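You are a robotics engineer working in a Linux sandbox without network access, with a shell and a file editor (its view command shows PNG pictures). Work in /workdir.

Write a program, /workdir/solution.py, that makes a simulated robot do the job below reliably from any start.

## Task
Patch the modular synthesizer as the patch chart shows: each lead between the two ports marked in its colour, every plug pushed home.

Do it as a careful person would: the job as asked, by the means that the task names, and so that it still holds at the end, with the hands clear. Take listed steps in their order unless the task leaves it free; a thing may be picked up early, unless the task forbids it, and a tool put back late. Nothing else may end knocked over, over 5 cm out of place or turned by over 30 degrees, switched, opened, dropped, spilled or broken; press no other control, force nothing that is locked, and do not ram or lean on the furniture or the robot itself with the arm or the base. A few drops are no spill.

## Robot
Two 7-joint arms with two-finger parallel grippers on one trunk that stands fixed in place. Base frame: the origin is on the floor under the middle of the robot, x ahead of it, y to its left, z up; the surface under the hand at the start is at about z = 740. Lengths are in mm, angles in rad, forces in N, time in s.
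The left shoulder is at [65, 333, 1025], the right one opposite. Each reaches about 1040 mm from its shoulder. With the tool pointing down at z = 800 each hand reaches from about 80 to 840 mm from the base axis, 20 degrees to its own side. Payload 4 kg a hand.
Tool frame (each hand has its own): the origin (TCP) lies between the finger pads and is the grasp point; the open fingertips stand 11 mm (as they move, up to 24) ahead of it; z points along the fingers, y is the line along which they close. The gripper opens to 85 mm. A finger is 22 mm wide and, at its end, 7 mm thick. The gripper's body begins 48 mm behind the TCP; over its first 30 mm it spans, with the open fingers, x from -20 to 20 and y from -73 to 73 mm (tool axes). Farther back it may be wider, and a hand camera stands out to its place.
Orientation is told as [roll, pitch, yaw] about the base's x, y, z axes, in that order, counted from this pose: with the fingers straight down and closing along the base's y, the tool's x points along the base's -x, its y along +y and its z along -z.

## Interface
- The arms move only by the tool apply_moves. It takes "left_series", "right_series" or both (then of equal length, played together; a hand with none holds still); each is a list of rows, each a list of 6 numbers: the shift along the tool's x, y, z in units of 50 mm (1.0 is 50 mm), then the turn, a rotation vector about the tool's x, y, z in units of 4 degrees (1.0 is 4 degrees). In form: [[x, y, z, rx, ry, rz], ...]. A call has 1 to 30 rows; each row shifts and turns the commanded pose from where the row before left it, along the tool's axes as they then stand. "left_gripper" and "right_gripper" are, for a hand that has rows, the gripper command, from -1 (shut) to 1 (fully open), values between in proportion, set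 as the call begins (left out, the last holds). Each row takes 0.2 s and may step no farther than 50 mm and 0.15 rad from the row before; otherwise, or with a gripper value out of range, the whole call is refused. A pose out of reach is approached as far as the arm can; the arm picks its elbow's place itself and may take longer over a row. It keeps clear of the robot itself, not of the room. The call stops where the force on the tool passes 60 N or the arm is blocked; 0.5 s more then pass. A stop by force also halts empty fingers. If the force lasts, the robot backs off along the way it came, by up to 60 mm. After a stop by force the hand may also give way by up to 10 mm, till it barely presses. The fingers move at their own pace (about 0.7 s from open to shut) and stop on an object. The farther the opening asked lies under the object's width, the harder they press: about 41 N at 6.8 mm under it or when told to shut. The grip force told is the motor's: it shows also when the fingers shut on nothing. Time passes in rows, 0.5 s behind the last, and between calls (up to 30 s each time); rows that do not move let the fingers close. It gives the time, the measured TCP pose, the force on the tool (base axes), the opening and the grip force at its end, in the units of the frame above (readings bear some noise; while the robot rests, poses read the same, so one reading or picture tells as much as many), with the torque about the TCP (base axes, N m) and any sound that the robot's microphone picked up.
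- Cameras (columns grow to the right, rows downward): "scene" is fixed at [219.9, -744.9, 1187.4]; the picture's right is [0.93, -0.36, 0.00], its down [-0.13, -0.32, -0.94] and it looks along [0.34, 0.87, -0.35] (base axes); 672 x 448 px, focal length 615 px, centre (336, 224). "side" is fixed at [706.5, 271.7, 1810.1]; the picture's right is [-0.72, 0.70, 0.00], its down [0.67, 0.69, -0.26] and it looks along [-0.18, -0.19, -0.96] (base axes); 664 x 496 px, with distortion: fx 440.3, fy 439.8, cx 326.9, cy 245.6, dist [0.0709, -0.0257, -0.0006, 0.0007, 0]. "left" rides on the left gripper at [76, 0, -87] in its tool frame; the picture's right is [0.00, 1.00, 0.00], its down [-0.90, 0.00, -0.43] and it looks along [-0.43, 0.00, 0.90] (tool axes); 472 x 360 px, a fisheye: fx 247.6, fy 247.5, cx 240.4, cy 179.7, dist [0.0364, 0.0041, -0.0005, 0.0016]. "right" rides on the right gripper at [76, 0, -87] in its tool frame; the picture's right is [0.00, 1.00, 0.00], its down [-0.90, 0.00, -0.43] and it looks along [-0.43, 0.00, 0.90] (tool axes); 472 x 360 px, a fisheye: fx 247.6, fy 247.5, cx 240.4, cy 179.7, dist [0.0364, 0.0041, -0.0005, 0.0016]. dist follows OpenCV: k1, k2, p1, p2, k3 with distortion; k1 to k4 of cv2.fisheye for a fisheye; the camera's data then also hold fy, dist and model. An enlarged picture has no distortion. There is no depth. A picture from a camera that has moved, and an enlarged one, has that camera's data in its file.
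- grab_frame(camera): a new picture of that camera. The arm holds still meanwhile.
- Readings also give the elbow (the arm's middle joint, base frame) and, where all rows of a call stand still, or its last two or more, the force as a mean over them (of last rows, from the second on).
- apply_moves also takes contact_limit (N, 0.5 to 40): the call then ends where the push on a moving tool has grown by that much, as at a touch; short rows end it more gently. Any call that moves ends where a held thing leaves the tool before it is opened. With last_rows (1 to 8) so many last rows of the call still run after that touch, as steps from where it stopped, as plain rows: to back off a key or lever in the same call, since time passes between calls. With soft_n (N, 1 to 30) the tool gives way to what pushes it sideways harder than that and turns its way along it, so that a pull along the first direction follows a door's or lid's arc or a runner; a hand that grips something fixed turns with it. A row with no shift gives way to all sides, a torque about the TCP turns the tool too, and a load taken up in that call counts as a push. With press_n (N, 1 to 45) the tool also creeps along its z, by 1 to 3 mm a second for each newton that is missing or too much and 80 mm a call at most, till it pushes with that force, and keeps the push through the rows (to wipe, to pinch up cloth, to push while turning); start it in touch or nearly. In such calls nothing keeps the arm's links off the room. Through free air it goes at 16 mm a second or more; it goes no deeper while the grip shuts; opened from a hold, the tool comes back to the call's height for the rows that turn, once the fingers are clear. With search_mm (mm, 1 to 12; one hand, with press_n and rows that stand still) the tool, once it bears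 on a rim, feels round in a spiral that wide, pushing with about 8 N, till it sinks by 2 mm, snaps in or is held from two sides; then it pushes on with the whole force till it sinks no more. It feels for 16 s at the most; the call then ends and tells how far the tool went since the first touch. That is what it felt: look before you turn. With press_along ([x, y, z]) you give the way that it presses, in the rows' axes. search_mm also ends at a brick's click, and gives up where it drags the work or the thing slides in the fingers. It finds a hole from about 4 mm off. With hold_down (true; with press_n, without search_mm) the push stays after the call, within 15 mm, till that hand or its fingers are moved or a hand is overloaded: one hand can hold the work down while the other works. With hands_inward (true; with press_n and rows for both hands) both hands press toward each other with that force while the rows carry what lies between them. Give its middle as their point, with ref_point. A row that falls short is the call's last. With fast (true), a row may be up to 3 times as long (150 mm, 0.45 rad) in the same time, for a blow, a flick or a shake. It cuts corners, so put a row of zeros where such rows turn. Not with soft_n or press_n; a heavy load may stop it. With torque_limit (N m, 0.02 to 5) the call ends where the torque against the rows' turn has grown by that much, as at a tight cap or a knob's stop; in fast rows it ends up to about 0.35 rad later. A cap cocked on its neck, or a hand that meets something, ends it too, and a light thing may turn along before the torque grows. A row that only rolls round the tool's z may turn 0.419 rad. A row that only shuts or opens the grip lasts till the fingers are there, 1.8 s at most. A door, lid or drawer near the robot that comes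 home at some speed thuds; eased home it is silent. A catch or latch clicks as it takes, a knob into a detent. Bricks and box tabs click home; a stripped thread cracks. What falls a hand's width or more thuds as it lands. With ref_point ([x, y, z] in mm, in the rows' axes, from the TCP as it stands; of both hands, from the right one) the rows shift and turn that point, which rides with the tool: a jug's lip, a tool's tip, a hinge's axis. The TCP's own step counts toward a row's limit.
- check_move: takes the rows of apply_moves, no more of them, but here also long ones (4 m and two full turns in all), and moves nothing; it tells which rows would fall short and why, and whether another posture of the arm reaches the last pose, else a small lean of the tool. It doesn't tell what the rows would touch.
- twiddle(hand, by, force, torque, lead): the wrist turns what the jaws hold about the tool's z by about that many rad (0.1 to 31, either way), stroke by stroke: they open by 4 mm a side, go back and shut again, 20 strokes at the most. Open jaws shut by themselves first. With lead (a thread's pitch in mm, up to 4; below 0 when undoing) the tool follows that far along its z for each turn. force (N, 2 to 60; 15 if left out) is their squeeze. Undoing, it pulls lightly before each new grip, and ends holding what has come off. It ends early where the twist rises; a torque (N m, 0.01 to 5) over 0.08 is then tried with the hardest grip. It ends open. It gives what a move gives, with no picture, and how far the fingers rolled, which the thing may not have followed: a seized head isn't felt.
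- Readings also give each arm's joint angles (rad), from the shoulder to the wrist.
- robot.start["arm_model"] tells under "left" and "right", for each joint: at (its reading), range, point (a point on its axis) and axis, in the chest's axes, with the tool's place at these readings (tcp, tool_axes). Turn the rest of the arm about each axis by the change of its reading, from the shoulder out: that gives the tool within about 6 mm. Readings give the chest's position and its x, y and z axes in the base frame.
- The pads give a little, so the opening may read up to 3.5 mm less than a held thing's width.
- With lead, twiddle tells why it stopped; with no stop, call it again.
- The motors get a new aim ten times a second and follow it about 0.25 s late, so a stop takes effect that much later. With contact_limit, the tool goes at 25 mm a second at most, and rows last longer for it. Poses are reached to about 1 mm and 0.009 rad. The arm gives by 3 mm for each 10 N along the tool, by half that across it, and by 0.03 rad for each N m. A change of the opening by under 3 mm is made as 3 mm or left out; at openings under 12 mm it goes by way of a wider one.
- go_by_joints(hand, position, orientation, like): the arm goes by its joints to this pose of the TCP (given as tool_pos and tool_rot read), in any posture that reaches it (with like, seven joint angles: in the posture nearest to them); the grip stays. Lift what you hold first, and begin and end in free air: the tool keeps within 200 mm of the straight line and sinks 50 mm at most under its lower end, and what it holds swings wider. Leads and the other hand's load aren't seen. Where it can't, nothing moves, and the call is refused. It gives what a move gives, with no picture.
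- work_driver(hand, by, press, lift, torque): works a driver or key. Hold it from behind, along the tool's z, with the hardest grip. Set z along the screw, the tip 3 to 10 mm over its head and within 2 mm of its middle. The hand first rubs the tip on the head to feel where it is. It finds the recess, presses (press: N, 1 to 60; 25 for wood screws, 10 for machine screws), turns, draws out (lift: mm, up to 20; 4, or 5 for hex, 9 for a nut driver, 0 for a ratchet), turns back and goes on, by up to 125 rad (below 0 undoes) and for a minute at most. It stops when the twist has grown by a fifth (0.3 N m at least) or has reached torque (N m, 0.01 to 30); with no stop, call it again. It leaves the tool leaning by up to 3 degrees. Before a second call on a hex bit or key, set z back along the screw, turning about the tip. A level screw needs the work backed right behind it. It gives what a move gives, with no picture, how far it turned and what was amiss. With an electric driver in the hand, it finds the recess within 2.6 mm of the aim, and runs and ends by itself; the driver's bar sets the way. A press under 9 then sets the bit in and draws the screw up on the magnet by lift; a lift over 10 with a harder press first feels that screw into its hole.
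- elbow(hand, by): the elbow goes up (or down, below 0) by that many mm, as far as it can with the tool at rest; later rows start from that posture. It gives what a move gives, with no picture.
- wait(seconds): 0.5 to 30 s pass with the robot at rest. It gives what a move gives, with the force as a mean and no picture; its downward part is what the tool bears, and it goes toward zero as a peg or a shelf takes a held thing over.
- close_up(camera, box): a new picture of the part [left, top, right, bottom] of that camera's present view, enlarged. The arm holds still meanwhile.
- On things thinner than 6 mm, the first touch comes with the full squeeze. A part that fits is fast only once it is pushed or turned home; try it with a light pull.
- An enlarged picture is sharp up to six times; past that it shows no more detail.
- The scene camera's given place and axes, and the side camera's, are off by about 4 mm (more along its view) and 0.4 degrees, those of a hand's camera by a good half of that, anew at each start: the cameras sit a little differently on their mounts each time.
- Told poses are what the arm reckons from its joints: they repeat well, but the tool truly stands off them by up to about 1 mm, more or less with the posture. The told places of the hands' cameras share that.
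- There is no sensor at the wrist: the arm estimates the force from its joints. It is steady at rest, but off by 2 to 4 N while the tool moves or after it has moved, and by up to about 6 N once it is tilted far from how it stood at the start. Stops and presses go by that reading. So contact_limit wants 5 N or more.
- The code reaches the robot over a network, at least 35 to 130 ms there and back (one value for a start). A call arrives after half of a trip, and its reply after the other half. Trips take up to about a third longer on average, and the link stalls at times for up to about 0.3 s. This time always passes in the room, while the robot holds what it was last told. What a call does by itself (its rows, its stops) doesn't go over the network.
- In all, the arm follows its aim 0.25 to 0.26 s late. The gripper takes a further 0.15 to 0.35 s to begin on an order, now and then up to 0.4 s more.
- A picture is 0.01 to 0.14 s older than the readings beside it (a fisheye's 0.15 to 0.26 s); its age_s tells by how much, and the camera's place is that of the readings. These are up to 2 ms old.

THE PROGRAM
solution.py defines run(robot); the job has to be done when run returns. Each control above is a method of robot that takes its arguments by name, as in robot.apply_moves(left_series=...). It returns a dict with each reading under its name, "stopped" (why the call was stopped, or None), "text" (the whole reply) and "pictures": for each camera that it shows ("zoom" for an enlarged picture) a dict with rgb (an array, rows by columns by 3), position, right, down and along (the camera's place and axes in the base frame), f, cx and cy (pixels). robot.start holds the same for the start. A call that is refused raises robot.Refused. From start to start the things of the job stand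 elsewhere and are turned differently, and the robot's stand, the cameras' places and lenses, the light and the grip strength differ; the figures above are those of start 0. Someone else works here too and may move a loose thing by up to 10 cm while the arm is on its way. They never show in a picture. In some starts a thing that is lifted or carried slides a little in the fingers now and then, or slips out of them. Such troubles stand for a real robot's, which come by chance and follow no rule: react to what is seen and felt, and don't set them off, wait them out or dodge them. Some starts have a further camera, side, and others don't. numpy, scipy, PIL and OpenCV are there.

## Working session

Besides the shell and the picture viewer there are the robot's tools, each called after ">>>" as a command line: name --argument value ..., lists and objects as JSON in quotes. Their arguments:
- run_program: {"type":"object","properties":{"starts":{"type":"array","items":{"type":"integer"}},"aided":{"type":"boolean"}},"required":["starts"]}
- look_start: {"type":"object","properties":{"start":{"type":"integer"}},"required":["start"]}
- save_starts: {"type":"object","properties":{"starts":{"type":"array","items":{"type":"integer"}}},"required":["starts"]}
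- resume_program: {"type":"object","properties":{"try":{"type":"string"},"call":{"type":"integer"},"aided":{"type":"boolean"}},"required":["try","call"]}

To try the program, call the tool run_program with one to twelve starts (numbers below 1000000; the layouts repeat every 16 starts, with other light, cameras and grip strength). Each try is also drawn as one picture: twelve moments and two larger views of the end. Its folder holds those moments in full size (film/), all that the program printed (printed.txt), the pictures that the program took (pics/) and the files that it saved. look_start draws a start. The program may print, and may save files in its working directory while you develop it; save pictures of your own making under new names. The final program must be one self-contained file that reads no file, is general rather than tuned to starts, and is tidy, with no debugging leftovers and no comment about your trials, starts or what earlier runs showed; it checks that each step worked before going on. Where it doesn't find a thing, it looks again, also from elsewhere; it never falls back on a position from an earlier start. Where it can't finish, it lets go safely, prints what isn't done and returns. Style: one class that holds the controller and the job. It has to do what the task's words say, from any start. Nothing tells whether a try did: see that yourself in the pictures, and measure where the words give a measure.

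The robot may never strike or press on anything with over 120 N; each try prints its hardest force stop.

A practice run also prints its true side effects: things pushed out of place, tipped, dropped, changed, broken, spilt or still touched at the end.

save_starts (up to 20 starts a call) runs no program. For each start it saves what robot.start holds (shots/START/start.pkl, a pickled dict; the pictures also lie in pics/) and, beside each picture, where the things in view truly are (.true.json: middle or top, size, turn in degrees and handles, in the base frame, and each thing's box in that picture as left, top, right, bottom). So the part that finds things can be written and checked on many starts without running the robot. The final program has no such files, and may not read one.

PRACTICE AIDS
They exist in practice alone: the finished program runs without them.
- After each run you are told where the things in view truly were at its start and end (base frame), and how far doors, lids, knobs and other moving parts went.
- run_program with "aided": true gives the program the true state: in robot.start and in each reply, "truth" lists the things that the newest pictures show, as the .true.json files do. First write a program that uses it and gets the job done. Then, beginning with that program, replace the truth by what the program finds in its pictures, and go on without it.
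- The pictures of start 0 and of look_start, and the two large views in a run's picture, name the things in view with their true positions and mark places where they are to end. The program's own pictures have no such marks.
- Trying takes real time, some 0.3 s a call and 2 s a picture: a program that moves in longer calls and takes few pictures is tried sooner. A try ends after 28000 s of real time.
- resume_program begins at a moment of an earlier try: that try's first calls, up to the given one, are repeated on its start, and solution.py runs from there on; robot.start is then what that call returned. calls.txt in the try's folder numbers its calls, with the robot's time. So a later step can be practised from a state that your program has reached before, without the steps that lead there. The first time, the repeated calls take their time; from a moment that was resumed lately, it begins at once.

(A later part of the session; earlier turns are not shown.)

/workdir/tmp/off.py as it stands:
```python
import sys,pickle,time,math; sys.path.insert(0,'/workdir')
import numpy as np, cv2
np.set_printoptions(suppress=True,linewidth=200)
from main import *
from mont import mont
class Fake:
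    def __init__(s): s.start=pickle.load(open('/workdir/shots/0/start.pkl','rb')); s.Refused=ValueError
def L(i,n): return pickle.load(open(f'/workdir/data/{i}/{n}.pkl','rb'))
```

```bash
cd /workdir && sed -n 900,1389p main.py
```

```text
        along, beside = np.meshgrid(np.arange(-13, 14, 2.0), np.r_[-19:-4:2.0, 5:20:2.0])

        def rated(plug, place, axis, behind=0.0):
            awkward, pose = self.grasp_pose(hand, place, axis, CABLE_RADIUS if behind else BARREL_RADIUS)
            pixels = project(picture, place + along[..., None] * axis + beside[..., None] * np.cross(axis, UP))
            clutter = np.maximum(sample(others, pixels), sample(likeness[colour], pixels) * (abs(beside) > 6)).mean()
            cost = awkward + self.shunned(place) + min(25, 400 * clutter ** 2) + 20 * max(0, 0.6 - plug[0])
            cost += CABLE_COST + max(0, behind - 55) / 2.5 if behind else 0
            return Grasp(awkward > 20 + 4 * self.failures, cost, plug[1:], place, pose, behind)

        grasps = [rated(plug, *plug[1:]) for plug in plugs]
        if not close and min(grasp.cost for grasp in grasps) > CABLE_COST:
            for plug in plugs:
                way, scores = self.trace_cable(picture, likeness[colour], *plug[1:], 19)
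                for k in (3, 5, 7, 10, 14):
                    if scores[k - 2:k + 3].min() > 0.45 and scores[:k].mean() > 0.35:
                        place = way[k - 1:k + 2].mean(0) + (CABLE_RADIUS - BARREL_RADIUS) * UP
                        grasps.append(rated(plug, place, unit(way[k - 3] - way[k + 3]), 30.0 + 5 * k))
        return min(grasps, key=lambda grasp: grasp[:2])

    def overhead(self, hand, place, axes):
        """A pose high over a place on the table, turned as these axes are."""
        high = np.array([place[0], min(place[1], self.wall - WRIST_ROOM - 30), 1030.0])
        return high, self.within_reach(hand, high, from_above(-axes[:, 0]))

    def fly_to_lead(self, colour):
        """Bring the nearer hand high over the handier plug of a lying lead; gives the hand and that plug's place."""
        if colour not in self.sighted:
            self.look_for([colour])
        if colour not in self.sighted:
            raise RuntimeError(f"the {colour} lead was not found on the table")
        place, axis = min(self.sighted.pop(colour), key=lambda plug: self.shunned(plug[0])
                          + min(10, self.grasp_pose(self.nearer_hand(plug[0]), *plug)[0]))
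        hand = self.nearer_hand(place)
        self.park(OTHER[hand])
        if not self.points_down(hand):
            self.park(hand)
        self.swing(hand, *self.overhead(hand, place, from_above(axis)))
        return hand, place

    def sweep_from_wall(self, hand, colour, place, axis):
        """Draw the cable behind a plug away from the wall, with shut fingers that go down where it leaves them room."""
        high = np.array([np.clip(place[0] - 80 * axis[0], 400, 750), self.wall - WRIST_ROOM - 35, 1020.0])
        self.swing(hand, high, self.within_reach(hand, high, pointing(-90, 90)))
        picture = self.zoom(hand, around(place - 80 * axis, [110, 70, 0]))
        way, scores = self.trace_cable(picture, self.colour_map(picture, colour, place), place, axis, 30)
        room = minimum_filter1d(np.clip(self.wall - way[:, 1], 0, 22) * (scores > 0.1), 5)
        x = np.clip(way[:, 0], 400, 840)
        x = x[np.argmax(room - abs(x - way[:, 0]) - abs(np.arange(len(way)) - 9) / 5)]
        start, inward = np.array([x, self.wall - 40, self.table + 50]), heading(-90)
        upright = self.within_reach(hand, start + 100 * inward, pointing(180, 90))
        axes = turn([1, 0, 0], 35) @ upright
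        self.way_out[hand] = [self.overhead(hand, start, upright)]
        self.swing(hand, *self.way_out[hand][0])
        self.move(hand, start + 30 * inward + 60 * UP, axes, opening=0)
        self.way_out[hand].append((start + 100 * inward + 60 * UP, upright))
        for aside in (0, -35, 35):
            self.move(hand, start + [aside, 0, 0], axes, step=15)
            self.feel(hand, -inward, 35)
            self.move(hand, self.pose(hand)[0] + 2 * inward, axes)
            if self.touch_down(hand, 1.5) < 2.5:
                break
        self.move(hand, self.pose(hand)[0] + 60 * inward, axes, step=6)
        self.move(hand, self.pose(hand)[0] + 55 * inward, turn([1, 0, 0], 10) @ upright, step=6)

    def pick_up(self, colour):
        """Take a lying lead at or near a plug and lift it, or else bring it away from the wall."""
        hand, place = self.fly_to_lead(colour)
        grasp = self.choose_grasp(hand, colour, place, close=False)
        self.missed.append(grasp.place)
        if grasp.barred:
            if grasp.place[1] > self.wall - 70:
                self.sweep_from_wall(hand, colour, *grasp.plug)
            raise RuntimeError(f"the {colour} lead lay out of the fingers' reach")
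        tool, axes = grasp.pose
        self.way_out[hand] = [self.overhead(hand, tool, axes)]
        if apart(self.pose(hand), self.way_out[hand][0])[1] > 10:
            self.swing(hand, *self.way_out[hand][0])
        hover = tool - 100 * axes[:, 2]
        hover[1] = min(hover[1], tool[1])
        self.move(hand, hover, self.within_reach(hand, hover, axes), opening=18)
        if not grasp.behind:
            grasp = self.choose_grasp(hand, colour, grasp.place, close=True)
            if max(apart((tool, axes), grasp.pose)) > 40:
                raise RuntimeError(f"the {colour} lead does not lie still")
            tool, axes = grasp.pose
        self.way_out[hand].append((tool + 60 * UP, axes))
        self.move(hand, tool + 50 * UP, axes, step=25)
        if self.touch_down(hand, 0.2 if grasp.behind else max(0.5, 2.2 - 12 * math.hypot(*axes[:2, 2]))) > 6:
            raise RuntimeError(f"the fingers came down on something beside the {colour} lead")
        self.take(hand, "across", f"the {colour} lead on the table", grasp.behind)
        self.missed.clear()
        self.lift(hand)

    def lift(self, hand):
        """Lift a lead off the table till its other plug dangles, and bring it round before the synthesizer."""
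        high, upright = self.way_out[hand].pop(0)
        self.move(hand, *self.way_out[hand].pop(), step=12)
        u, v, _ = self.in_panel(high)
        if v > CASE[2]:
            high = self.on_panel([-SIDE[hand] * max(abs(u), CASE[1] + 55), v, 0])
        high[2] = self.presenting(hand)[0][2]
        self.move(hand, high, self.within_reach(hand, high, upright), step=30)
        y = np.clip(high[1], -150, self.parked("left")[0][1] if hand == "left" else 100)
        self.swing(hand, [HANDOVER[0] + 20, y, high[2]], from_above(-upright[:, 0]))

    def lay_down(self, hand, colour):
        """Lay the lead that dangles from a hand out on the free table, and let go of it."""
        side, down = SIDE[hand], pointing(-90 * SIDE[hand], 90)
        leads = [place[0] for plugs in self.sighted.values() for place, _ in plugs if abs(place[1]) < 260]
        x = np.clip(min(leads, default=math.inf) - 50, HANDOVER[0] - 20, min(self.panel[0][0] - 140, HANDOVER[0] + 80))
        self.park(OTHER[hand])
        self.present(hand)
        self.glide({hand: ([x, -60 * side, self.table + 350], down)})
        self.glide({hand: ([x, 140 * side, self.table + 70], down)})
        self.way_out[hand] = [([x, 140 * side, 1030.0], down)]
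        self.touch_down(hand, 2.0)
        self.grip(hand, 21)
        self.sighted[colour] = [(np.array([x, -50 * side, self.table + BARREL_RADIUS]), heading(-90 * side))]
        self.back_out(hand)

    def presenting(self, hand):
        """The pose in which a hand lets the other plug of its lead dangle at the handover place."""
        if self.hold[hand] != "across":
            return HANDOVER + [0, 58 * SIDE[hand], 210], pointing(-90 * SIDE[hand], SLOPE)
        aside, height = (30, 330 - self.behind[hand]) if self.behind[hand] else (85, 300)
        return HANDOVER + [0, aside * SIDE[hand], height], pointing(-90 * SIDE[hand], 90)

    def present(self, hand):
        """Bring the lead that dangles from a hand to the handover place."""
        if self.hold[hand] != "across":
            self.glide({hand: self.presenting(hand)})
        elif not self.is_at(hand, *self.presenting(hand)):
            self.swing(hand, *self.presenting(hand))

    def shake_off(self, hand):
        """Turn a hand's camera underneath for a moment, so that a lead that is caught on it slides off."""
        inward, place = -90 * SIDE[hand], HANDOVER + [0, 40 * SIDE[hand], 300]
        for azimuth, slope in ((inward, 90), (-inward, 90), (-inward, 155), (-inward, 90), (inward, 90)):
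            self.swing(hand, place, pointing(azimuth, slope), same_wrist=True)

    def dangling_plug(self, hand, colour):
        """Look at the dangling plug from two sides; gives its place, its axis and the views."""
        side = SIDE[hand]
        level = pointing(-90 * side, SLOPE)
        for distance, reach, leans in ((90, 45, (14, 31)), (140, 90, (14, 31, 50, 70))):
            views = []
            for aside in (-0.5, 0.5):
                self.move(hand, HANDOVER + [aside * distance, side * (distance + 13), 5], level, opening=40)
                picture = self.zoom(hand, around(HANDOVER, [reach, reach * 0.4, reach]))
                views.append((picture, self.colour_map(picture, colour, HANDOVER)))
            span = np.arange(-reach, reach, 2.5)
            places = HANDOVER + np.stack(np.meshgrid(span, span, span), -1).reshape(-1, 3)
            axes = [-UP] + [pointing(azimuth, 90 - lean)[:, 2] for lean in leans
                            for azimuth in range(0, 360, 45 if lean < 45 else 30)]
            for score, place, axis in self.best_plugs(views, places, axes, np.ones(3), 1):
                if axis[2] < -0.1 and score > (0.55 if axis[2] < -0.75 else 0.72):
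                    return place, axis, views
        raise RuntimeError(f"no {colour} plug was seen dangling")

    def dangling_grasp(self, hand, place, axis):
        """The handiest side from which to take a plug that dangles aslant: how awkward it is, and the tool's axes."""
        facing = Rotation.align_vectors([axis], [-UP])[0].as_matrix() @ pointing(-90 * SIDE[hand], SLOPE)
        cable = place - 45 * axis + np.outer(np.arange(10, 200, 10), UP)
        holder, sides = self.pose(OTHER[hand]), []
        for spin in range(-90, 91, 15):
            axes = turn(axis, spin) @ facing
            tools = place - (PLUG_IN_TOOL + np.outer([0, 60], UP)) @ axes.T
            wrists, body = self.wrist_offset(hand, tools, axes), tools[0] + GRIPPER_CORNERS @ axes.T
            _, v, height = self.in_panel(body).T
            travel = abs(self.posture(hand, tools[0], axes, True) - self.state[hand + "_joint angles"]).max()
            lacking = max(0, 20 * (travel - 1.5), WRIST_NEAR - np.linalg.norm(wrists, axis=1).min(),
                          self.table + 110 - (wrists + self.shoulder(hand))[:, 2].min(),
                          np.max(np.where(v > CASE[2] - 10, 90, 25 - PANEL_HEIGHT) - height),
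                          30 - gripper_gap((body - holder[0]) @ holder[1]).min(),
                          12 - gripper_gap((cable - tools[0]) @ axes).min())
            sides.append((abs(spin - (0, 0, 45, -45)[self.failures % 4]) / 15 + lacking, axes))
        return min(sides, key=lambda option: option[0])

    def take_dangling(self, hand, colour):
        """Take the plug that dangles from the other hand, so that it stands tip down in the fingers."""
        side, holder = SIDE[hand], OTHER[hand]
        level = pointing(-90 * side, SLOPE)
        if self.pose(hand)[0][2] > HANDOVER[2] + 80 or not self.faces_inward(hand):
            self.park(hand)
            self.present(holder)
            self.swing(hand, HANDOVER + [0, 145 * side, 70], level)
        if self.failures == 2:
            self.shake_off(holder)
        self.present(holder)
        place, axis, views = self.dangling_plug(hand, colour)
        awkward, axes = self.dangling_grasp(hand, place, axis)
        if awkward > 20:
            raise RuntimeError(f"the {colour} plug hangs out of the fingers' reach")
        self.glide({hand: (place - axes @ (PLUG_IN_TOOL + 40 * UP), axes)})
        picture = self.zoom(hand, around(place, [25, 15, 35]))
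        views.append((picture, self.colour_map(picture, colour, place)))
        score, place, truer = self.refine_plug(views, place, axis, np.ones(3))
        if score < 0.55:
            raise RuntimeError(f"the {colour} plug does not hang still")
        axes = Rotation.align_vectors([truer], [axis])[0].as_matrix() @ axes
        self.way_out[hand] = [(place - axes @ (PLUG_IN_TOOL + 60 * UP), axes)]
        self.move(hand, place - axes @ PLUG_IN_TOOL, axes, step=12)
        self.take(hand, "upright", f"the dangling {colour} plug")
        self.way_out[hand].clear()
        self.glide({hand: (HANDOVER + [0, 55 * side, 40], level)})

    def faces_inward(self, hand):
        """Whether a hand stands as for a handover, and not as for the panel."""
        return self.pose(hand)[1][:, 1] @ pointing(-90 * SIDE[hand], 0)[:, 1] > 0.9 and self.pose(hand)[0][0] < 460

    @staticmethod
    def gathered():
        """The poses of both hands between the handover place and the panel."""
        return {hand: (HANDOVER + [50, 75 * side, 90], pointing(-55 * side, SLOPE)) for hand, side in SIDE.items()}

    def let_dangle(self, hand):
        """Lower this hand's end of the lead under the other hand and let it go, to take its plug anew."""
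        side, holder = SIDE[hand], OTHER[hand]
        place, axes = self.presenting(holder)
        if not self.faces_inward(holder):
            self.glide(self.gathered())
        self.move_together({holder: (place - 70 * UP, axes),
                            hand: (HANDOVER + [0, 125 * side, 150], pointing(-90 * side, 50))}, step=30)
        self.move_together({holder: (place, axes),
                            hand: (HANDOVER + [0, 28 * side, 16 + self.behind[hand]], pointing(-90 * side, 28))}, step=30)
        self.grip(hand, 40)
        self.move(hand, HANDOVER + [0, 105 * side, 25], pointing(-90 * side, SLOPE), step=25)
        self.call("wait", seconds=1.5)

    # -------------------------------------------------------------- plugging

    def register(self, hand, jack):
        """Measure the panel anew with this hand's camera, which also shows whether it has been moved."""
        near = np.array([place for place in JACKS.values() if abs(place[0] - JACKS[jack][0]) < 150])
        picture = self.zoom(hand, self.on_panel(np.vstack([near + [-22, -18, 0], near + [22, 25, 0]])))
        panel = self.match_panel(picture, self.panel, 14)
        if not panel:
            rough = self.spot_panel(self.look(hand))
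            panel = rough and self.match_panel(self.zoom(hand, self.on_panel(self.corners(FIELD), rough)), rough, 14)
        if not panel:
            return None
        shift = np.linalg.norm(self.on_panel(JACKS[jack], panel) - self.on_panel(JACKS[jack]))
        self.panel = panel
        return shift

    def line_up(self, hand, jack):
        """Bring a hand before a jack, with the other one beside it if it holds the other plug; gives the side."""
        side, other = SIDE[hand], OTHER[hand]
        leading = bool(self.hold[other])
        if not leading:
            self.park(other)
        elif self.faces_inward(hand) and self.faces_inward(other):
            self.move_together(self.gathered(), step=30)
        for higher in (0, 0, 35, 70, 0):
            azimuth = self.best_approach(self.approaches(hand, jack, leading), jack, set(self.seated) - {jack})[1]
            targets = {hand: self.at_jack(jack, azimuth, 70, 75 + higher)}
            if leading:
                bearing = self.panel_yaw() + azimuth
                targets[other] = (targets[hand][0] + 165 * heading(bearing - 72 * side),
                                  pointing(bearing + 35 * side, SLOPE))
            if self.points_down(hand):
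                self.glide({hand: self.wayside(hand, targets[hand][0])})
            self.glide(targets)
            shift = self.register(hand, jack)
            if shift is not None and shift < 12:
                self.glide({hand: self.at_jack(jack, azimuth, 30, 40)})
                self.way_out[hand] = [self.at_jack(jack, azimuth, 30, 40)]
                return azimuth
        raise RuntimeError("the panel could not be made out")

    def held_ahead(self, hand, colour):
        """How far the held plug stands ahead of its usual place, from the rim of its barrel against the light panel."""
        place, axes = self.pose(hand)
        ahead, rim = unit(axes[:, 2] * [1, 1, 0]), place + axes @ (0.4 * PLUG_IN_TOOL + 0.6 * PIN_IN_TOOL)
        offsets, bearings = np.arange(-12, 12.1, 0.25), np.radians(np.linspace(-45, 45, 10))
        arc = rim + BARREL_RADIUS * (np.outer(np.sin(bearings), axes[:, 1]) - np.outer(np.cos(bearings), ahead))
        picture = self.zoom(hand, around(rim, 25))
        likeness = self.colour_map(picture, colour, rim)
        paleness = np.log(cv2.GaussianBlur(picture["rgb"].astype(np.float32), (0, 0), 1.2).min(2) + 20)

        def on_arc(image, farther):
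            return sample(image, project(picture, arc + (offsets[:, None, None] + farther) * ahead))

        scores = (np.median(on_arc(paleness, -0.7) - on_arc(paleness, 0.7), axis=1)
                  * np.minimum(1, 2 * on_arc(likeness, 7).mean(1)) * (1 - on_arc(likeness, -2).mean(1)))
        return offsets[scores.argmax()] if scores.max() > 0.35 else 0.0

    def press(self, hand, rows, force, **options):
        """Push the held plug down while the rows run; tells whether it snapped home."""
        down = self.pose(hand)[1].T @ -UP
        return "snap" in self.call("apply_moves", **{hand + "_series": rows}, press_n=force, press_along=down.tolist(),
                                   **options)["text"]

    def release(self, hand):
        """Push a seated plug down once more, and let go while still bearing on it, so that it is not drawn up."""
        down = self.pose(hand)[1].T @ -UP
        for force in (24, 10):
            shift = GIVE * down * (force - self.state[hand + "_wrist_force"][2])
            self.play({hand: [[*(shift / 200), 0, 0, 0]] * 4})
        self.grip(hand, 20)

    def rock(self, hand, angle, force):
        """Push a plug that binds in its jack while rocking it about its pin; tells whether it snapped home."""
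        phase = np.linspace(0, 2 * math.pi, 25)[:, None]
        level = np.cross([0, 1, 0], unit(PIN_IN_TOOL - PLUG_IN_TOOL))
        turns = np.diff(angle * (np.sin(phase) * [0, 1, 0] + 0.4 * np.sin(2 * phase) * level), axis=0) / 4
        rows = np.pad(turns, ((3, 2), (3, 0))).tolist()
        return self.press(hand, rows, force, ref_point=PIN_IN_TOOL.tolist())

    def seat(self, hand, jack, colour, azimuth):
        """Feel the held plug into its jack and push it home, leant a little against the way that the wrist gives."""
        self.move(hand, *self.at_jack(jack, azimuth, 0, 40), step=15)
        ahead = self.held_ahead(hand, colour)
        place, axes = self.at_jack(jack, azimuth, ahead, PIN + 8)
        leant = turn(np.cross(UP, axes[:, 2]), 1.5) @ axes
        self.way_out[hand].append((place + 6 * UP, axes))
        self.move(hand, place + (axes - leant) @ PIN_IN_TOOL, leant, step=15)
        if self.press(hand, [[0.0] * 6] * 5, 30, search_mm=8 if self.failures else 5):
            return True
        in_jack = self.pose(hand)[0][2] < place[2] - PIN
        return in_jack and (self.rock(hand, 4, 22) or self.rock(hand, 8, 30))

    def standing(self, picture, jack, colour):
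        """How well a plug of this colour fits a picture if it stands in this jack, how far it is short of home,
        and how much of its colour shows there."""
        rises = np.arange(-3.0, PIN, 0.5)
        places = self.on_panel(JACKS[jack] + (SEATED + rises[:, None]) * UP)
        likeness = self.colour_map(picture, colour, places[0])
        scores = self.plug_scores([(picture, likeness)], places, np.tile(-UP, (len(rises), 1)))
        return scores.max(), rises[scores.argmax()], sample(likeness, project(picture, places - 6 * UP)).mean()

    def judge(self, jack, fits):
        """Note a plug that is out of its jack or short of home, by how it fits several pictures."""
        scores, rises, colours = np.array(fits).T
        if scores.max() < 0.3 and np.median(colours) < 0.36:
            del self.seated[jack]
        elif scores.max() > 0.55 and rises[scores > 0.45].min() > 4:
            self.proud[jack] = rises[scores.argmax()]

    def plug_in(self, hand, jack, colour):
        """Push the plug that a hand holds upright home in a jack, let go, and see that it stands there."""
        azimuth = self.line_up(hand, jack)
        if not self.seat(hand, jack, colour, azimuth):
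            if self.failures:
                self.hold[hand] = "askew"
            raise RuntimeError(f"the {colour} plug did not go home")
        self.way_out[hand].pop()
        self.release(hand)
        self.seated[jack] = colour
        # If the plug slid up in the fingers, they may have met the panel before it was home: take it anew and push.
        if self.pose(hand)[0][2] < self.at_jack(jack, azimuth)[0][2] - 3.5:
            for up in (16, 1):
                self.move(hand, *self.at_jack(jack, azimuth, 0, up), step=8)
            self.take(hand, "upright", f"the {colour} plug in the jack")
            self.release(hand)
        self.back_out(hand)
        fits = []
        for back, up in ((70, 75), (45, 110), (90, 50)):
            self.glide({hand: self.at_jack(jack, azimuth, back, up)})
            fits.append(self.standing(self.zoom(hand, around(self.on_panel(JACKS[jack] + 20 * UP), [30, 30, 25])), jack, colour))
            if fits[-1][0] > 0.4 and fits[-1][1] < 3:
                return
        self.judge(jack, fits)
        if jack not in self.seated or jack in self.proud:
            raise RuntimeError(f"the {colour} plug does not stand home in its jack")

    def unplug(self, jack):
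        """Take a plug out of its jack with a free hand."""
        taken = set(self.seated) - {jack}
        hand = min((each for each in SIDE if not self.hold[each]),
                   key=lambda each: self.best_approach(self.approaches(each, jack, False), jack, taken)[0])
        azimuth = self.line_up(hand, jack)
        self.grip(hand, 24)
        self.move(hand, *self.at_jack(jack, azimuth, 0, self.proud.pop(jack, 0.0)), step=10)
        self.take(hand, "upright", f"the {self.seated[jack]} plug in the jack")
        del self.seated[jack]
        self.move(hand, *self.at_jack(jack, azimuth, 0, PIN + 10), step=5)
        self.back_out(hand)

    def inspect(self):
        """Look over the patched panel from several sides, and judge every plug."""
        fits = {jack: [] for jack in self.seated}
        for hand in SIDE:
            self.park(hand)
        for hand, x, y, azimuth, slope in (("right", -140, -120, 42, 46), ("right", -70, -180, 70, 46),
                                           ("left", -130, 110, -42, 48), ("left", -70, 130, -65, 58)):
            self.park(OTHER[hand])
            self.glide({hand: (self.panel[0] + [x, y, 170], pointing(azimuth, slope))})
            picture = self.zoom(hand, self.on_panel(np.vstack([self.corners(FIELD), self.corners(FIELD) + 30 * UP])))
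            self.panel = self.match_panel(picture, self.panel, 14) or self.panel
            for jack, colour in self.seated.items():
                fits[jack].append(self.standing(picture, jack, colour))
        for jack in fits:
            self.judge(jack, fits[jack])

    # ------------------------------------------------------------------- job

    def is_patched(self, pair):
        return all(jack in self.seated and jack not in self.proud for jack in pair)

    def next_step(self, colour, pair):
        """Do what the state of this lead calls for."""
        for hand in SIDE:
            self.back_out(hand)
        if self.state["left_elbow"][1] > self.wall - 130:
            self.swing("left", *self.pose("left"), same_wrist=True)
        holding = [hand for hand in SIDE if self.hold[hand]]
        unready = [hand for hold in ("across", "askew") for hand in holding if self.hold[hand] == hold]
        jacks = [jack for jack in pair if jack not in self.seated]
        proud = [jack for jack in pair if jack in self.proud]
        if proud:
            self.unplug(proud[0])
        elif len(holding) == len(jacks) and not unready:
            self.plug_in(holding[0], jacks[0], colour)
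        elif len(jacks) == 1:
            self.unplug(*set(pair) - set(jacks))
        elif len(holding) == 2:
            self.let_dangle(unready[0])
        elif holding and self.failures < 4:
            self.take_dangling(OTHER[holding[0]], colour)
        elif holding:
            self.lay_down(holding[0], colour)
        else:
            self.pick_up(colour)

    def let_go(self, colour, pair):
        """Set down whatever the hands hold of a lead that could not be patched."""
        for hand in SIDE:
            self.back_out(hand)
        if all(self.hold.values()):
            self.let_dangle("left")
        for hand in [hand for hand in SIDE if self.hold[hand]]:
            seated = [jack for jack in pair if jack in self.seated]
            if seated:
                front = self.on_panel([JACKS[seated[0]][0] - 40 * SIDE[hand], CASE[2] - 50, 0])
                self.glide({hand: (front + 70 * UP, self.pose(hand)[1])})
                self.way_out[hand] = [self.pose(hand)]
                self.move(hand, front, step=15)
                self.grip(hand, 30)
            else:
                self.lay_down(hand, colour)

    def attempt(self, step, *arguments):
        """Do a step; tells whether it went through, and prints why not."""
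        try:
            step(*arguments)
        except (RuntimeError, self.robot.Refused) as trouble:
            print(f"Trouble: {trouble}.")
            return False
        return True

    def patch(self, colour, pair):
        """Put one lead between its two jacks, trying again after each step that goes wrong."""
        self.failures = 0
        for _ in range(32):
            if self.is_patched(pair) or self.failures > 5:
                break
            self.failures = 0 if self.attempt(self.next_step, colour, pair) else self.failures + 1
        if not any(self.attempt(self.let_go, colour, pair) for _ in range(2)):
            for hand in SIDE:
                self.attempt(self.grip, hand, 30)

    def survey(self):
        """Find the panel, read the chart and sight the leads."""
        self.find_panel()
        self.chart = self.read_chart()
        self.look_for(list(self.chart))

    def work(self):
        self.attempt(self.unfold)
        any(self.attempt(self.survey) for _ in range(3))
        if not self.chart:
            print("Not done: no lead is patched.")
            return
        order = undone = self.plan_order(self.chart)
        for _ in range(3):
            for colour in undone:
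                self.patch(colour, self.chart[colour])
            self.attempt(self.inspect)
            undone = [colour for colour in order if not self.is_patched(self.chart[colour])]
            if not undone:
                break
        for hand in SIDE:
            self.attempt(self.park, hand)
        print(f"Not done, these leads are not patched: {', '.join(undone)}." if undone else "All leads are patched.")


def run(robot):
    Patcher(robot).work()
```

```bash
cd /workdir && cat dev.py mk.sh; cat tmp/a1.py; cat tmp/dry.py
```

```text
# ---- dev harness
import pickle, time as _time, traceback
np.set_printoptions(suppress=True, linewidth=200, precision=1)
ONLY = None
FORCE = {}
SAVE = True
CAP = 10
DROP = 0
class Logged:
    def __init__(s, robot): s.r = robot; s.start = robot.start; s.Refused = robot.Refused; s.n = 0; s.log = open('log.txt', 'w'); s.truth = None; s.last = robot.start
    def __getattr__(s, name):
        def f(**k):
            s.n += 1
            try: o = getattr(s.r, name)(**k)
            except s.Refused as e: s.log.write(f"{s.n} REFUSED {name} {e} {k if name != 'apply_moves' else ''}\n"); raise
            if o.get('truth'): s.truth = o['truth']
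            if name in ('grab_frame', 'close_up'):
                s.log.write(f"{s.n} {name} {k}\n")
            else:
                s.last = o
                t = f"{s.n} t{o['time_s']:.0f} {name[:5]}"
                for h in SIDE:
                    if h + '_series' in k or k.get('hand') == h:
                        q = np.array(o[h + '_joint angles']); r = np.array(s.start['arm_model'][h]['range']); m = np.minimum(q - r[:, 0], r[:, 1] - q)
                        t += f" |{h[0]} n{len(k.get(h + '_series', []))} {np.round(o[h + '_tool_pos'], 1)} w{o[h + '_width']} F{np.round(o[h + '_wrist_force'])} q{np.round(q, 1)} el{np.round(o[h + '_elbow'])}" + (f" MARGIN j{m.argmin() + 1} {m.min():.2f}" if m.min() < 0.15 else '')
                ex = [l for l in o['text'].split('\n') if l and not l.startswith(('left', 'right', 'chest', 'time_s'))]
                s.log.write(t + ' ' + ' / '.join(ex) + '\n')
            s.log.flush()
            return o
        return f
def note(P, *a):
    t = ' '.join(str(x) for x in a); P.robot.log.write('## ' + t + '\n'); P.robot.log.flush()
def tplugs(P, colour):
    return [(np.array(t['centre']), t.get('tilt')) for t in P.robot.truth or [] if t['name'] == colour + ' plug']
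def near(P, colour, place):
    T = tplugs(P, colour)
    if not T: return 'no truth'
    c, tilt = min(T, key=lambda t: np.linalg.norm(t[0] - place)); return f'err {place - c} tilt {tilt}'
class Dev(Patcher):
    dice = None
    def call(s, control, **k):
        if s.dice is None: s.dice = np.random.default_rng(int(abs(np.sum(s.state['left_tool_pos']) * 1000 + np.sum(s.state['right_tool_pos']) * 77)))
        for h in SIDE:
            if DROP and s.hold[h] and (k.get('hand') == h or h + '_series' in k) and not {'press_n', 'contact_limit'} & set(k) and s.pose(h)[0][2] > 835 and s.dice.random() < DROP:
                note(s, 'DROP', h, s.hold, [f.name for f in traceback.extract_stack()[-8:-1] if f.name not in ('noted', 'attempt', 'next_step')])
                for g in (-0.6, -1): s.robot.apply_moves(**{h + '_series': [[0.0] * 6] * 4, h + '_gripper': g})
                break
        return super().call(control, **k)
    def look(s, hand, pixels=None, margin=10):
        p = super().look(hand, pixels, margin)
        if SAVE: pickle.dump({'pic': {**p, 'rgb': cv2.imencode('.png', p['rgb'])[1]}, 'pose': s.pose(hand), 'panel': s.panel, 'truth': s.robot.truth, 'hand': hand}, open(f'p{s.robot.n:04d}.pkl', 'wb'))
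        return p
    def calibrate(s, hand):
        r = super().calibrate(hand); note(s, 'calib', hand, r, s.camera_shift[hand]); return r
    def find_panel(s):
        super().find_panel(); note(s, 'panel', s.panel[0], round(s.panel_yaw(), 1), np.degrees(s.panel[1][:2, 2]))
        if SAVE: np.save('map.npy', s.panel_map)
    def plan_order(s, chart):
        r = super().plan_order(chart); note(s, 'order', r, chart); return [c for c in r if not ONLY or c in ONLY]
    def lying_plugs(s, picture, colour, middle, reach, least):
        r = super().lying_plugs(picture, colour, middle, reach, least)
        if r: note(s, 'lying', colour, reach, *[f'{a:.2f} {b} {near(s, colour, b + 1.5 * c)};' for a, b, c in r])
        return r
    def choose_grasp(s, hand, colour, middle, close):
        t = _time.time(); g = super().choose_grasp(hand, colour, middle, close)
        note(s, 'grasp', f"c{g.cost:.1f} {'NO ' if g.barred else ''}behind {g.behind} {g.place[:2]} lean{np.degrees(g.pose[1][2, :2]).round()}"); return g
    def held_ahead(s, hand, colour):
        r = super().held_ahead(hand, colour); p, a = s.pose(hand); T = tplugs(s, colour); n = p + a @ PLUG_IN_TOOL
        note(s, 'ahead', colour, r, *[f'true {(c - n) @ unit(a[:, 2] * [1, 1, 0]):.1f} dz {(c - n)[2]:.1f} tilt {t}' for c, t in T if np.linalg.norm(c - n) < 20]); return r
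    def touch_down(s, hand, ease):
        r = super().touch_down(hand, ease); note(s, 'touch', round(r, 1)); return r
    def find_wall(s, picture):
        super().find_wall(picture); note(s, 'wall', s.wall, s.wall - s.panel[0][1], 'card', s.card[0])
    def dangling_plug(s, hand, colour):
        r = super().dangling_plug(hand, colour); note(s, 'dangling', r[0], 'lean', np.degrees(r[1][:2]), round(s.plug_scores(r[2], r[0][None], r[1][None])[0], 2), near(s, colour, r[0] + 1.5 * r[1])); return r
    def register(s, hand, jack):
        r = super().register(hand, jack); note(s, 'register', hand, jack, r and round(r, 1), s.on_panel(JACKS[jack]), np.degrees(s.panel[1][:2, 2])); return r
    def line_up(s, hand, jack):
        r = super().line_up(hand, jack); note(s, 'azimuth', r); return r
    def standing(s, picture, jack, colour):
        r = super().standing(picture, jack, colour); note(s, 'standing', jack, colour, round(r[0], 2), r[1], round(float(r[2]), 2)); return r
    def seat(s, hand, jack, colour, azimuth):
        s.aim = s.at_jack(jack, azimuth); return super().seat(hand, jack, colour, azimuth)
    def press(s, hand, rows, force, **k):
        r = super().press(hand, rows, force, **k); note(s, 'press', force, 'rock' if 'ref_point' in k else 'search', r, 'off', s.pose(hand)[0] - s.aim[0]); return r
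    def next_step(s, colour, pair):
        note(s, 'STEP', colour, s.hold); s.colour = colour; super().next_step(colour, pair)
    troubles = 0
    def attempt(s, step, *a):
        def noted(*a):
            try: step(*a)
            except (RuntimeError, s.robot.Refused) as e: note(s, 'TROUBLE', e); s.troubles += 1; raise
        if s.troubles > CAP: raise SystemError('too many troubles')
        return super().attempt(noted, *a)
def run(robot):
    P = Dev(Logged(robot)); t = _time.time()
    try: P.work()
    except Exception: traceback.print_exc(file=P.robot.log); traceback.print_exc()
    print('seated', len(P.seated), 'sim', P.state['time_s'], 'real', round(_time.time() - t))
#!/bin/bash
# usage: mk.sh [python list for ONLY]
cd /workdir; cat main.py dev.py > solution.py
[ -n "$1" ] && sed -i "s/^ONLY = None/ONLY = $1/" solution.py
python3 -m py_compile solution.py
from off import *
lay=pickle.load(open('lay.pkl','rb'))
for L_ in (0,):
  P=Patcher(Fake()); P.panel=lay[L_][0]; P.table=740
  for hand in SIDE:
    print(L_,hand); P.hold[OTHER[hand]]='upright'; pp=P.presenting(OTHER[hand]); P.pose=lambda h,pp=pp:pp
    for lean in (20,30,45,65,80):
        row=[]
        for az in range(0,360,30):
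            axis=pointing(az,90-lean)[:,2]; place=HANDOVER+axis*35+35*UP-0*UP
            c,ax=P.dangling_grasp(hand,place,axis)
            q=P.posture(hand,place,ax,False); r=np.array(P.arms[hand]['range']); m=np.minimum(q-r[:,0],r[:,1]-q).min(); err=np.linalg.norm(P.forward(hand,q)[0]-place)
            row.append(f'{c:2.0f}/{np.degrees(np.arcsin(-ax[2,2])):2.0f}/{apart((place,ax),(place,pointing(-90*SIDE[hand],SLOPE)))[1]:3.0f}{"!" if m<0.03 or err>3 else " "}')
        print(lean,' '.join(row))
from off import *
import random, main
lay=pickle.load(open('lay.pkl','rb'))
ch={'red':[(0,0),(1,0)],'yellow':[(0,1),(2,0)],'blue':[(1,1),(3,0)],'green':[(2,1),(4,1)],'orange':[(3,2),(4,0)],'purple':[(3,1),(5,1)],'black':[(4,2),(5,0)]}
BODY=np.array([[x,y,z] for lo,hi in GRIPPER for x in np.linspace(lo[0],hi[0],3) for y in np.linspace(lo[1],hi[1],3) for z in np.linspace(lo[2],hi[2],3)])
import os; BIAS=float(os.environ.get('BIAS',0))
class Rob:
    Refused=KeyError
    def __init__(s,p): s.start=Fake().start; s.st=dict(s.start); s.n=0; s.t=0; s.p=p; s.warn={}
    def put(s,h,q):
        t,a,pts,_=s.P.forward(h,q); s.st={**s.st,h+'_elbow':pts[3],h+'_joint angles':list(q),h+'_tool_pos':t,h+'_tool_rot':Rotation.from_matrix(a@TOOL_AT_ZERO).as_euler('xyz')}; s.pts=pts
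    def pose(s,h): return np.array(s.st[h+'_tool_pos'],float),Rotation.from_euler('xyz',s.st[h+'_tool_rot']).as_matrix()@TOOL_AT_ZERO
    def w(s,kind,val):
        import inspect
        fn=[f.function for f in inspect.stack() if f.filename.endswith('main.py')]
        k=(kind,'<'.join(f for f in fn if f not in('call','work','patch','next_step','move_together','attempt','<genexpr>')))
        if val>s.warn.get(k,(-1e9,))[0]: s.warn[k]=(round(float(val)),s.n)
    def check(s,h,pose,pts=None):
        P=s.P
        if P.panel is None: return
        o=s.pose(OTHER[h]); d=np.linalg.norm(pose[0]-o[0]); body=pose[0]+BODY@pose[1].T
        if all(P.hold.values()) and d>250: s.w('tether',d)
        if P.hold[h] and any(c==P.colour for c in P.seated.values()):
            j=[j for j,c in P.seated.items() if c==P.colour][0]; dd=np.linalg.norm(pose[0]-P.on_panel(JACKS[j]))
            if dd>260: s.w('tether1',dd)
        if d<500:
            g=gripper_gap((body-o[0])@o[1]).min()
            if g<25: s.w('hands',-g)
        if pts is not None and max(pts[3][1]+70,pts[5][1]+70,body[:,1].max())-P.wall>-10: s.w('wall',max(pts[3][1]+70,pts[5][1]+70,body[:,1].max())-P.wall)
        if pts is not None and P.seated:
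            b=P.in_panel(body); m=(abs(b[:,0])<135)&(b[:,1]>-45)&(b[:,1]<130)
            if m.any() and b[m,2].min()<60: s.w('plugs',60-b[m,2].min())
        if pts is not None and body[:,2].min()<760: s.w('table',760-body[:,2].min())
    def fin(s,text=''):
        s.n+=1
        for h in SIDE:
            if s.P.hold[h] and random.random()<s.p: s.st={**s.st,h+'_width':random.choice([0,0,4.])}
        return {**s.st,'stopped':None,'text':text}
    def go_by_joints(s,hand,position,orientation,like):
        q0=np.array(s.st[hand+'_joint angles']); q1=np.array(like); a=s.pose(hand); t1,a1,_,_=s.P.forward(hand,q1)
        if np.linalg.norm(t1-position)>5: s.w('unreach',np.linalg.norm(t1-position))
        r=np.array(s.start['arm_model'][hand]['range']); m=np.minimum(q1-r[:,0],r[:,1]-q1)
        if abs(q1[1])<0.25: s.w('j2',100*(0.25-abs(q1[1])))
        if abs(q1-q0).max()>2.2: s.w(f'big j{abs(q1-q0).argmax()+1}',10*abs(q1-q0).max())
        if m.min()<0.03: s.w(f'limit j{m.argmin()+1}',-100*m.min())
        for t in np.linspace(0,1,9):
            tool,ax,pts,_=s.P.forward(hand,q0+t*(q1-q0)); s.check(hand,(tool,ax),pts)
            dv=np.linalg.norm(tool-between(a,(t1,a1),t)[0])
            if dv>130: s.w('dev',dv)
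        s.t+=1+abs(q1-q0).max()/0.37; s.put(hand,q1); return s.fin()
    def apply_moves(s,contact_limit=None,press_n=None,**k):
        for h in SIDE:
            if h+'_series' not in k: continue
            p,a=s.pose(h); way=[]
            for r in k[h+'_series']:
                assert np.linalg.norm(r[:3])<=1 and (np.linalg.norm(r[3:])*4<8.5 or not np.any(r[:5]) and abs(r[5])*4<24)
                p=p+a@np.array(r[:3])*50; a=a@cv2.Rodrigues(np.radians(np.array(r[3:])*4.))[0]; way.append((p,a))
            if contact_limit: p[2]=max(p[2],764); p[1]=min(p[1],s.P.wall-19)
            if press_n: p[2]=815
            q0=np.array(s.st[h+'_joint angles']); s.put(h,s.P.posture(h,p,a,True)); q1=np.array(s.st[h+'_joint angles'])
            if h=='left' and (abs(q1-q0).max()>1.0 or abs(q1[5])<0.25): s.w('leftrows',abs(q1-q0).max()*10)
            if h+'_gripper' in k: w=(k[h+'_gripper']+1)*42.5; s.st[h+'_width']=w if w>1 else (getattr(s,'thick',8.8) if random.random()>s.p*15 else 0)
            s.t+=0.5+0.2*len(way)
        for h in SIDE:
            if h+'_series' in k: s.check(h,s.pose(h))
        if press_n and random.random()<s.p*20:
            h=[h for h in SIDE if h+'_series' in k][0]; s.st[h+'_tool_pos']=s.st[h+'_tool_pos']+[0,0,random.choice([6,14])]; return s.fin()
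        return s.fin('snap')
    def wait(s,seconds): s.t+=seconds; return s.fin()
class Dry(Patcher):
    colour=None; bias={}
    def look(s,hand,pixels=None,margin=10): return {'hand':hand}
    def calibrate(s,h): return True
    def spot_panel(s,p): return s.lay[0]
    def fit_jacks(s,p,r): return r
    def match_panel(s,p,r,reach): return r
    def ink(s,*a): return None
    def chart_diagrams(s,p): return [(None,None)]
    def chart_marks(s,v): return ch
    def colour_map(s,*a): return None
    def lying_plugs(s,pic,c,middle,reach,least=0):
        pl=[(0.9,*p[1:]) for p in s.lay[1][c]]
        return [p for p in pl if abs(p[1][:2]-middle[:2]).max()<reach][:2]
    def lay_down(s,hand,colour): super().lay_down(hand,colour); s.lay[1][colour]=[(0.9,*p) for p in s.sighted[colour]]
    def find_card(s,v): s.card=(s.panel[0]+[270,-40,92],1.22*np.column_stack([heading(-90),pointing(0,-60)[:,[2,0]]]))
    def find_wall(s,p): s.wall=s.panel[0][1]+395
    def choose_grasp(s,hand,colour,middle,close):
        G=[]
        for _,plug,axis in s.lying_plugs(None,colour,middle,20 if close else 100):
            for slack in (0,) if close else (0,45,75,105):
                place=plug-slack*axis; a,pose=s.grasp_pose(hand,place,axis,1.8 if slack else 4.5)
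                G.append(Grasp(a>20+4*s.failures,a+s.shunned(place)+(12+max(0,slack-55)/2.5)*(slack>0)+s.bias.setdefault((colour,slack),random.random()*BIAS),(plug,axis),place,pose,slack))
        if not G: raise RuntimeError('gone')
        s.g=min(G,key=lambda g:g[:2]); s.last=colour; return s.g
    def take(s,hand,hold,what,behind=0.0): s.robot.thick=2.8 if behind else 8.8; super().take(hand,hold,what,behind)
    def held_ahead(s,h,c): return 0.0
    def best_plugs(s,*a): return [(0.9,HANDOVER+np.random.randn(3)*8,unit(-UP+np.random.randn(3)*[1,1,0]*(0.05 if random.random()>s.robot.p*100 else 1.0)))] if random.random()>s.robot.p*20 else []
    def refine_plug(s,v,p,a,f): return 0.9,p,a
    def standing(s,p,j,c): return (0.9,0.0,1) if random.random()>s.robot.p*8 else random.choice([(0.9,4.0,1),(0.1,0,0)])
    def next_step(s,c,p): s.colour=c; super().next_step(c,p)
    def plan_order(s,c): return ['red','yellow','blue','purple','orange','green','black']
def go(a):
    i,p,seed=a
    random.seed(seed); np.random.seed(seed); R=Rob(p); P=Dry(R); R.P=P; P.lay=(lay[i][0],dict(lay[i][1])); P.extra=[]
    import io,contextlib; f=io.StringIO()
    with contextlib.redirect_stdout(f): P.work()
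    return f'L{i} calls {R.n} t {R.t:.0f} seated {len(P.seated)} troubles {f.getvalue().count(chr(10))} hold {P.hold}'+('\n'+f.getvalue()[-700:] if len(P.seated)<14 else ''),R.warn
if __name__=='__main__':
    from multiprocessing import Pool
    p=float(sys.argv[1]); W={}
    jobs=[(int(i),p,k) for k,i in enumerate(sys.argv[2:])]
    for (i,_,_),(t,w) in zip(jobs,Pool(4).map(go,jobs)):
        print(t)
        for k,v in w.items(): W.setdefault(k,[]).append((v[0],i))
    for k,v in sorted(W.items()): print(k,sorted(v)[::-1][:3])
```

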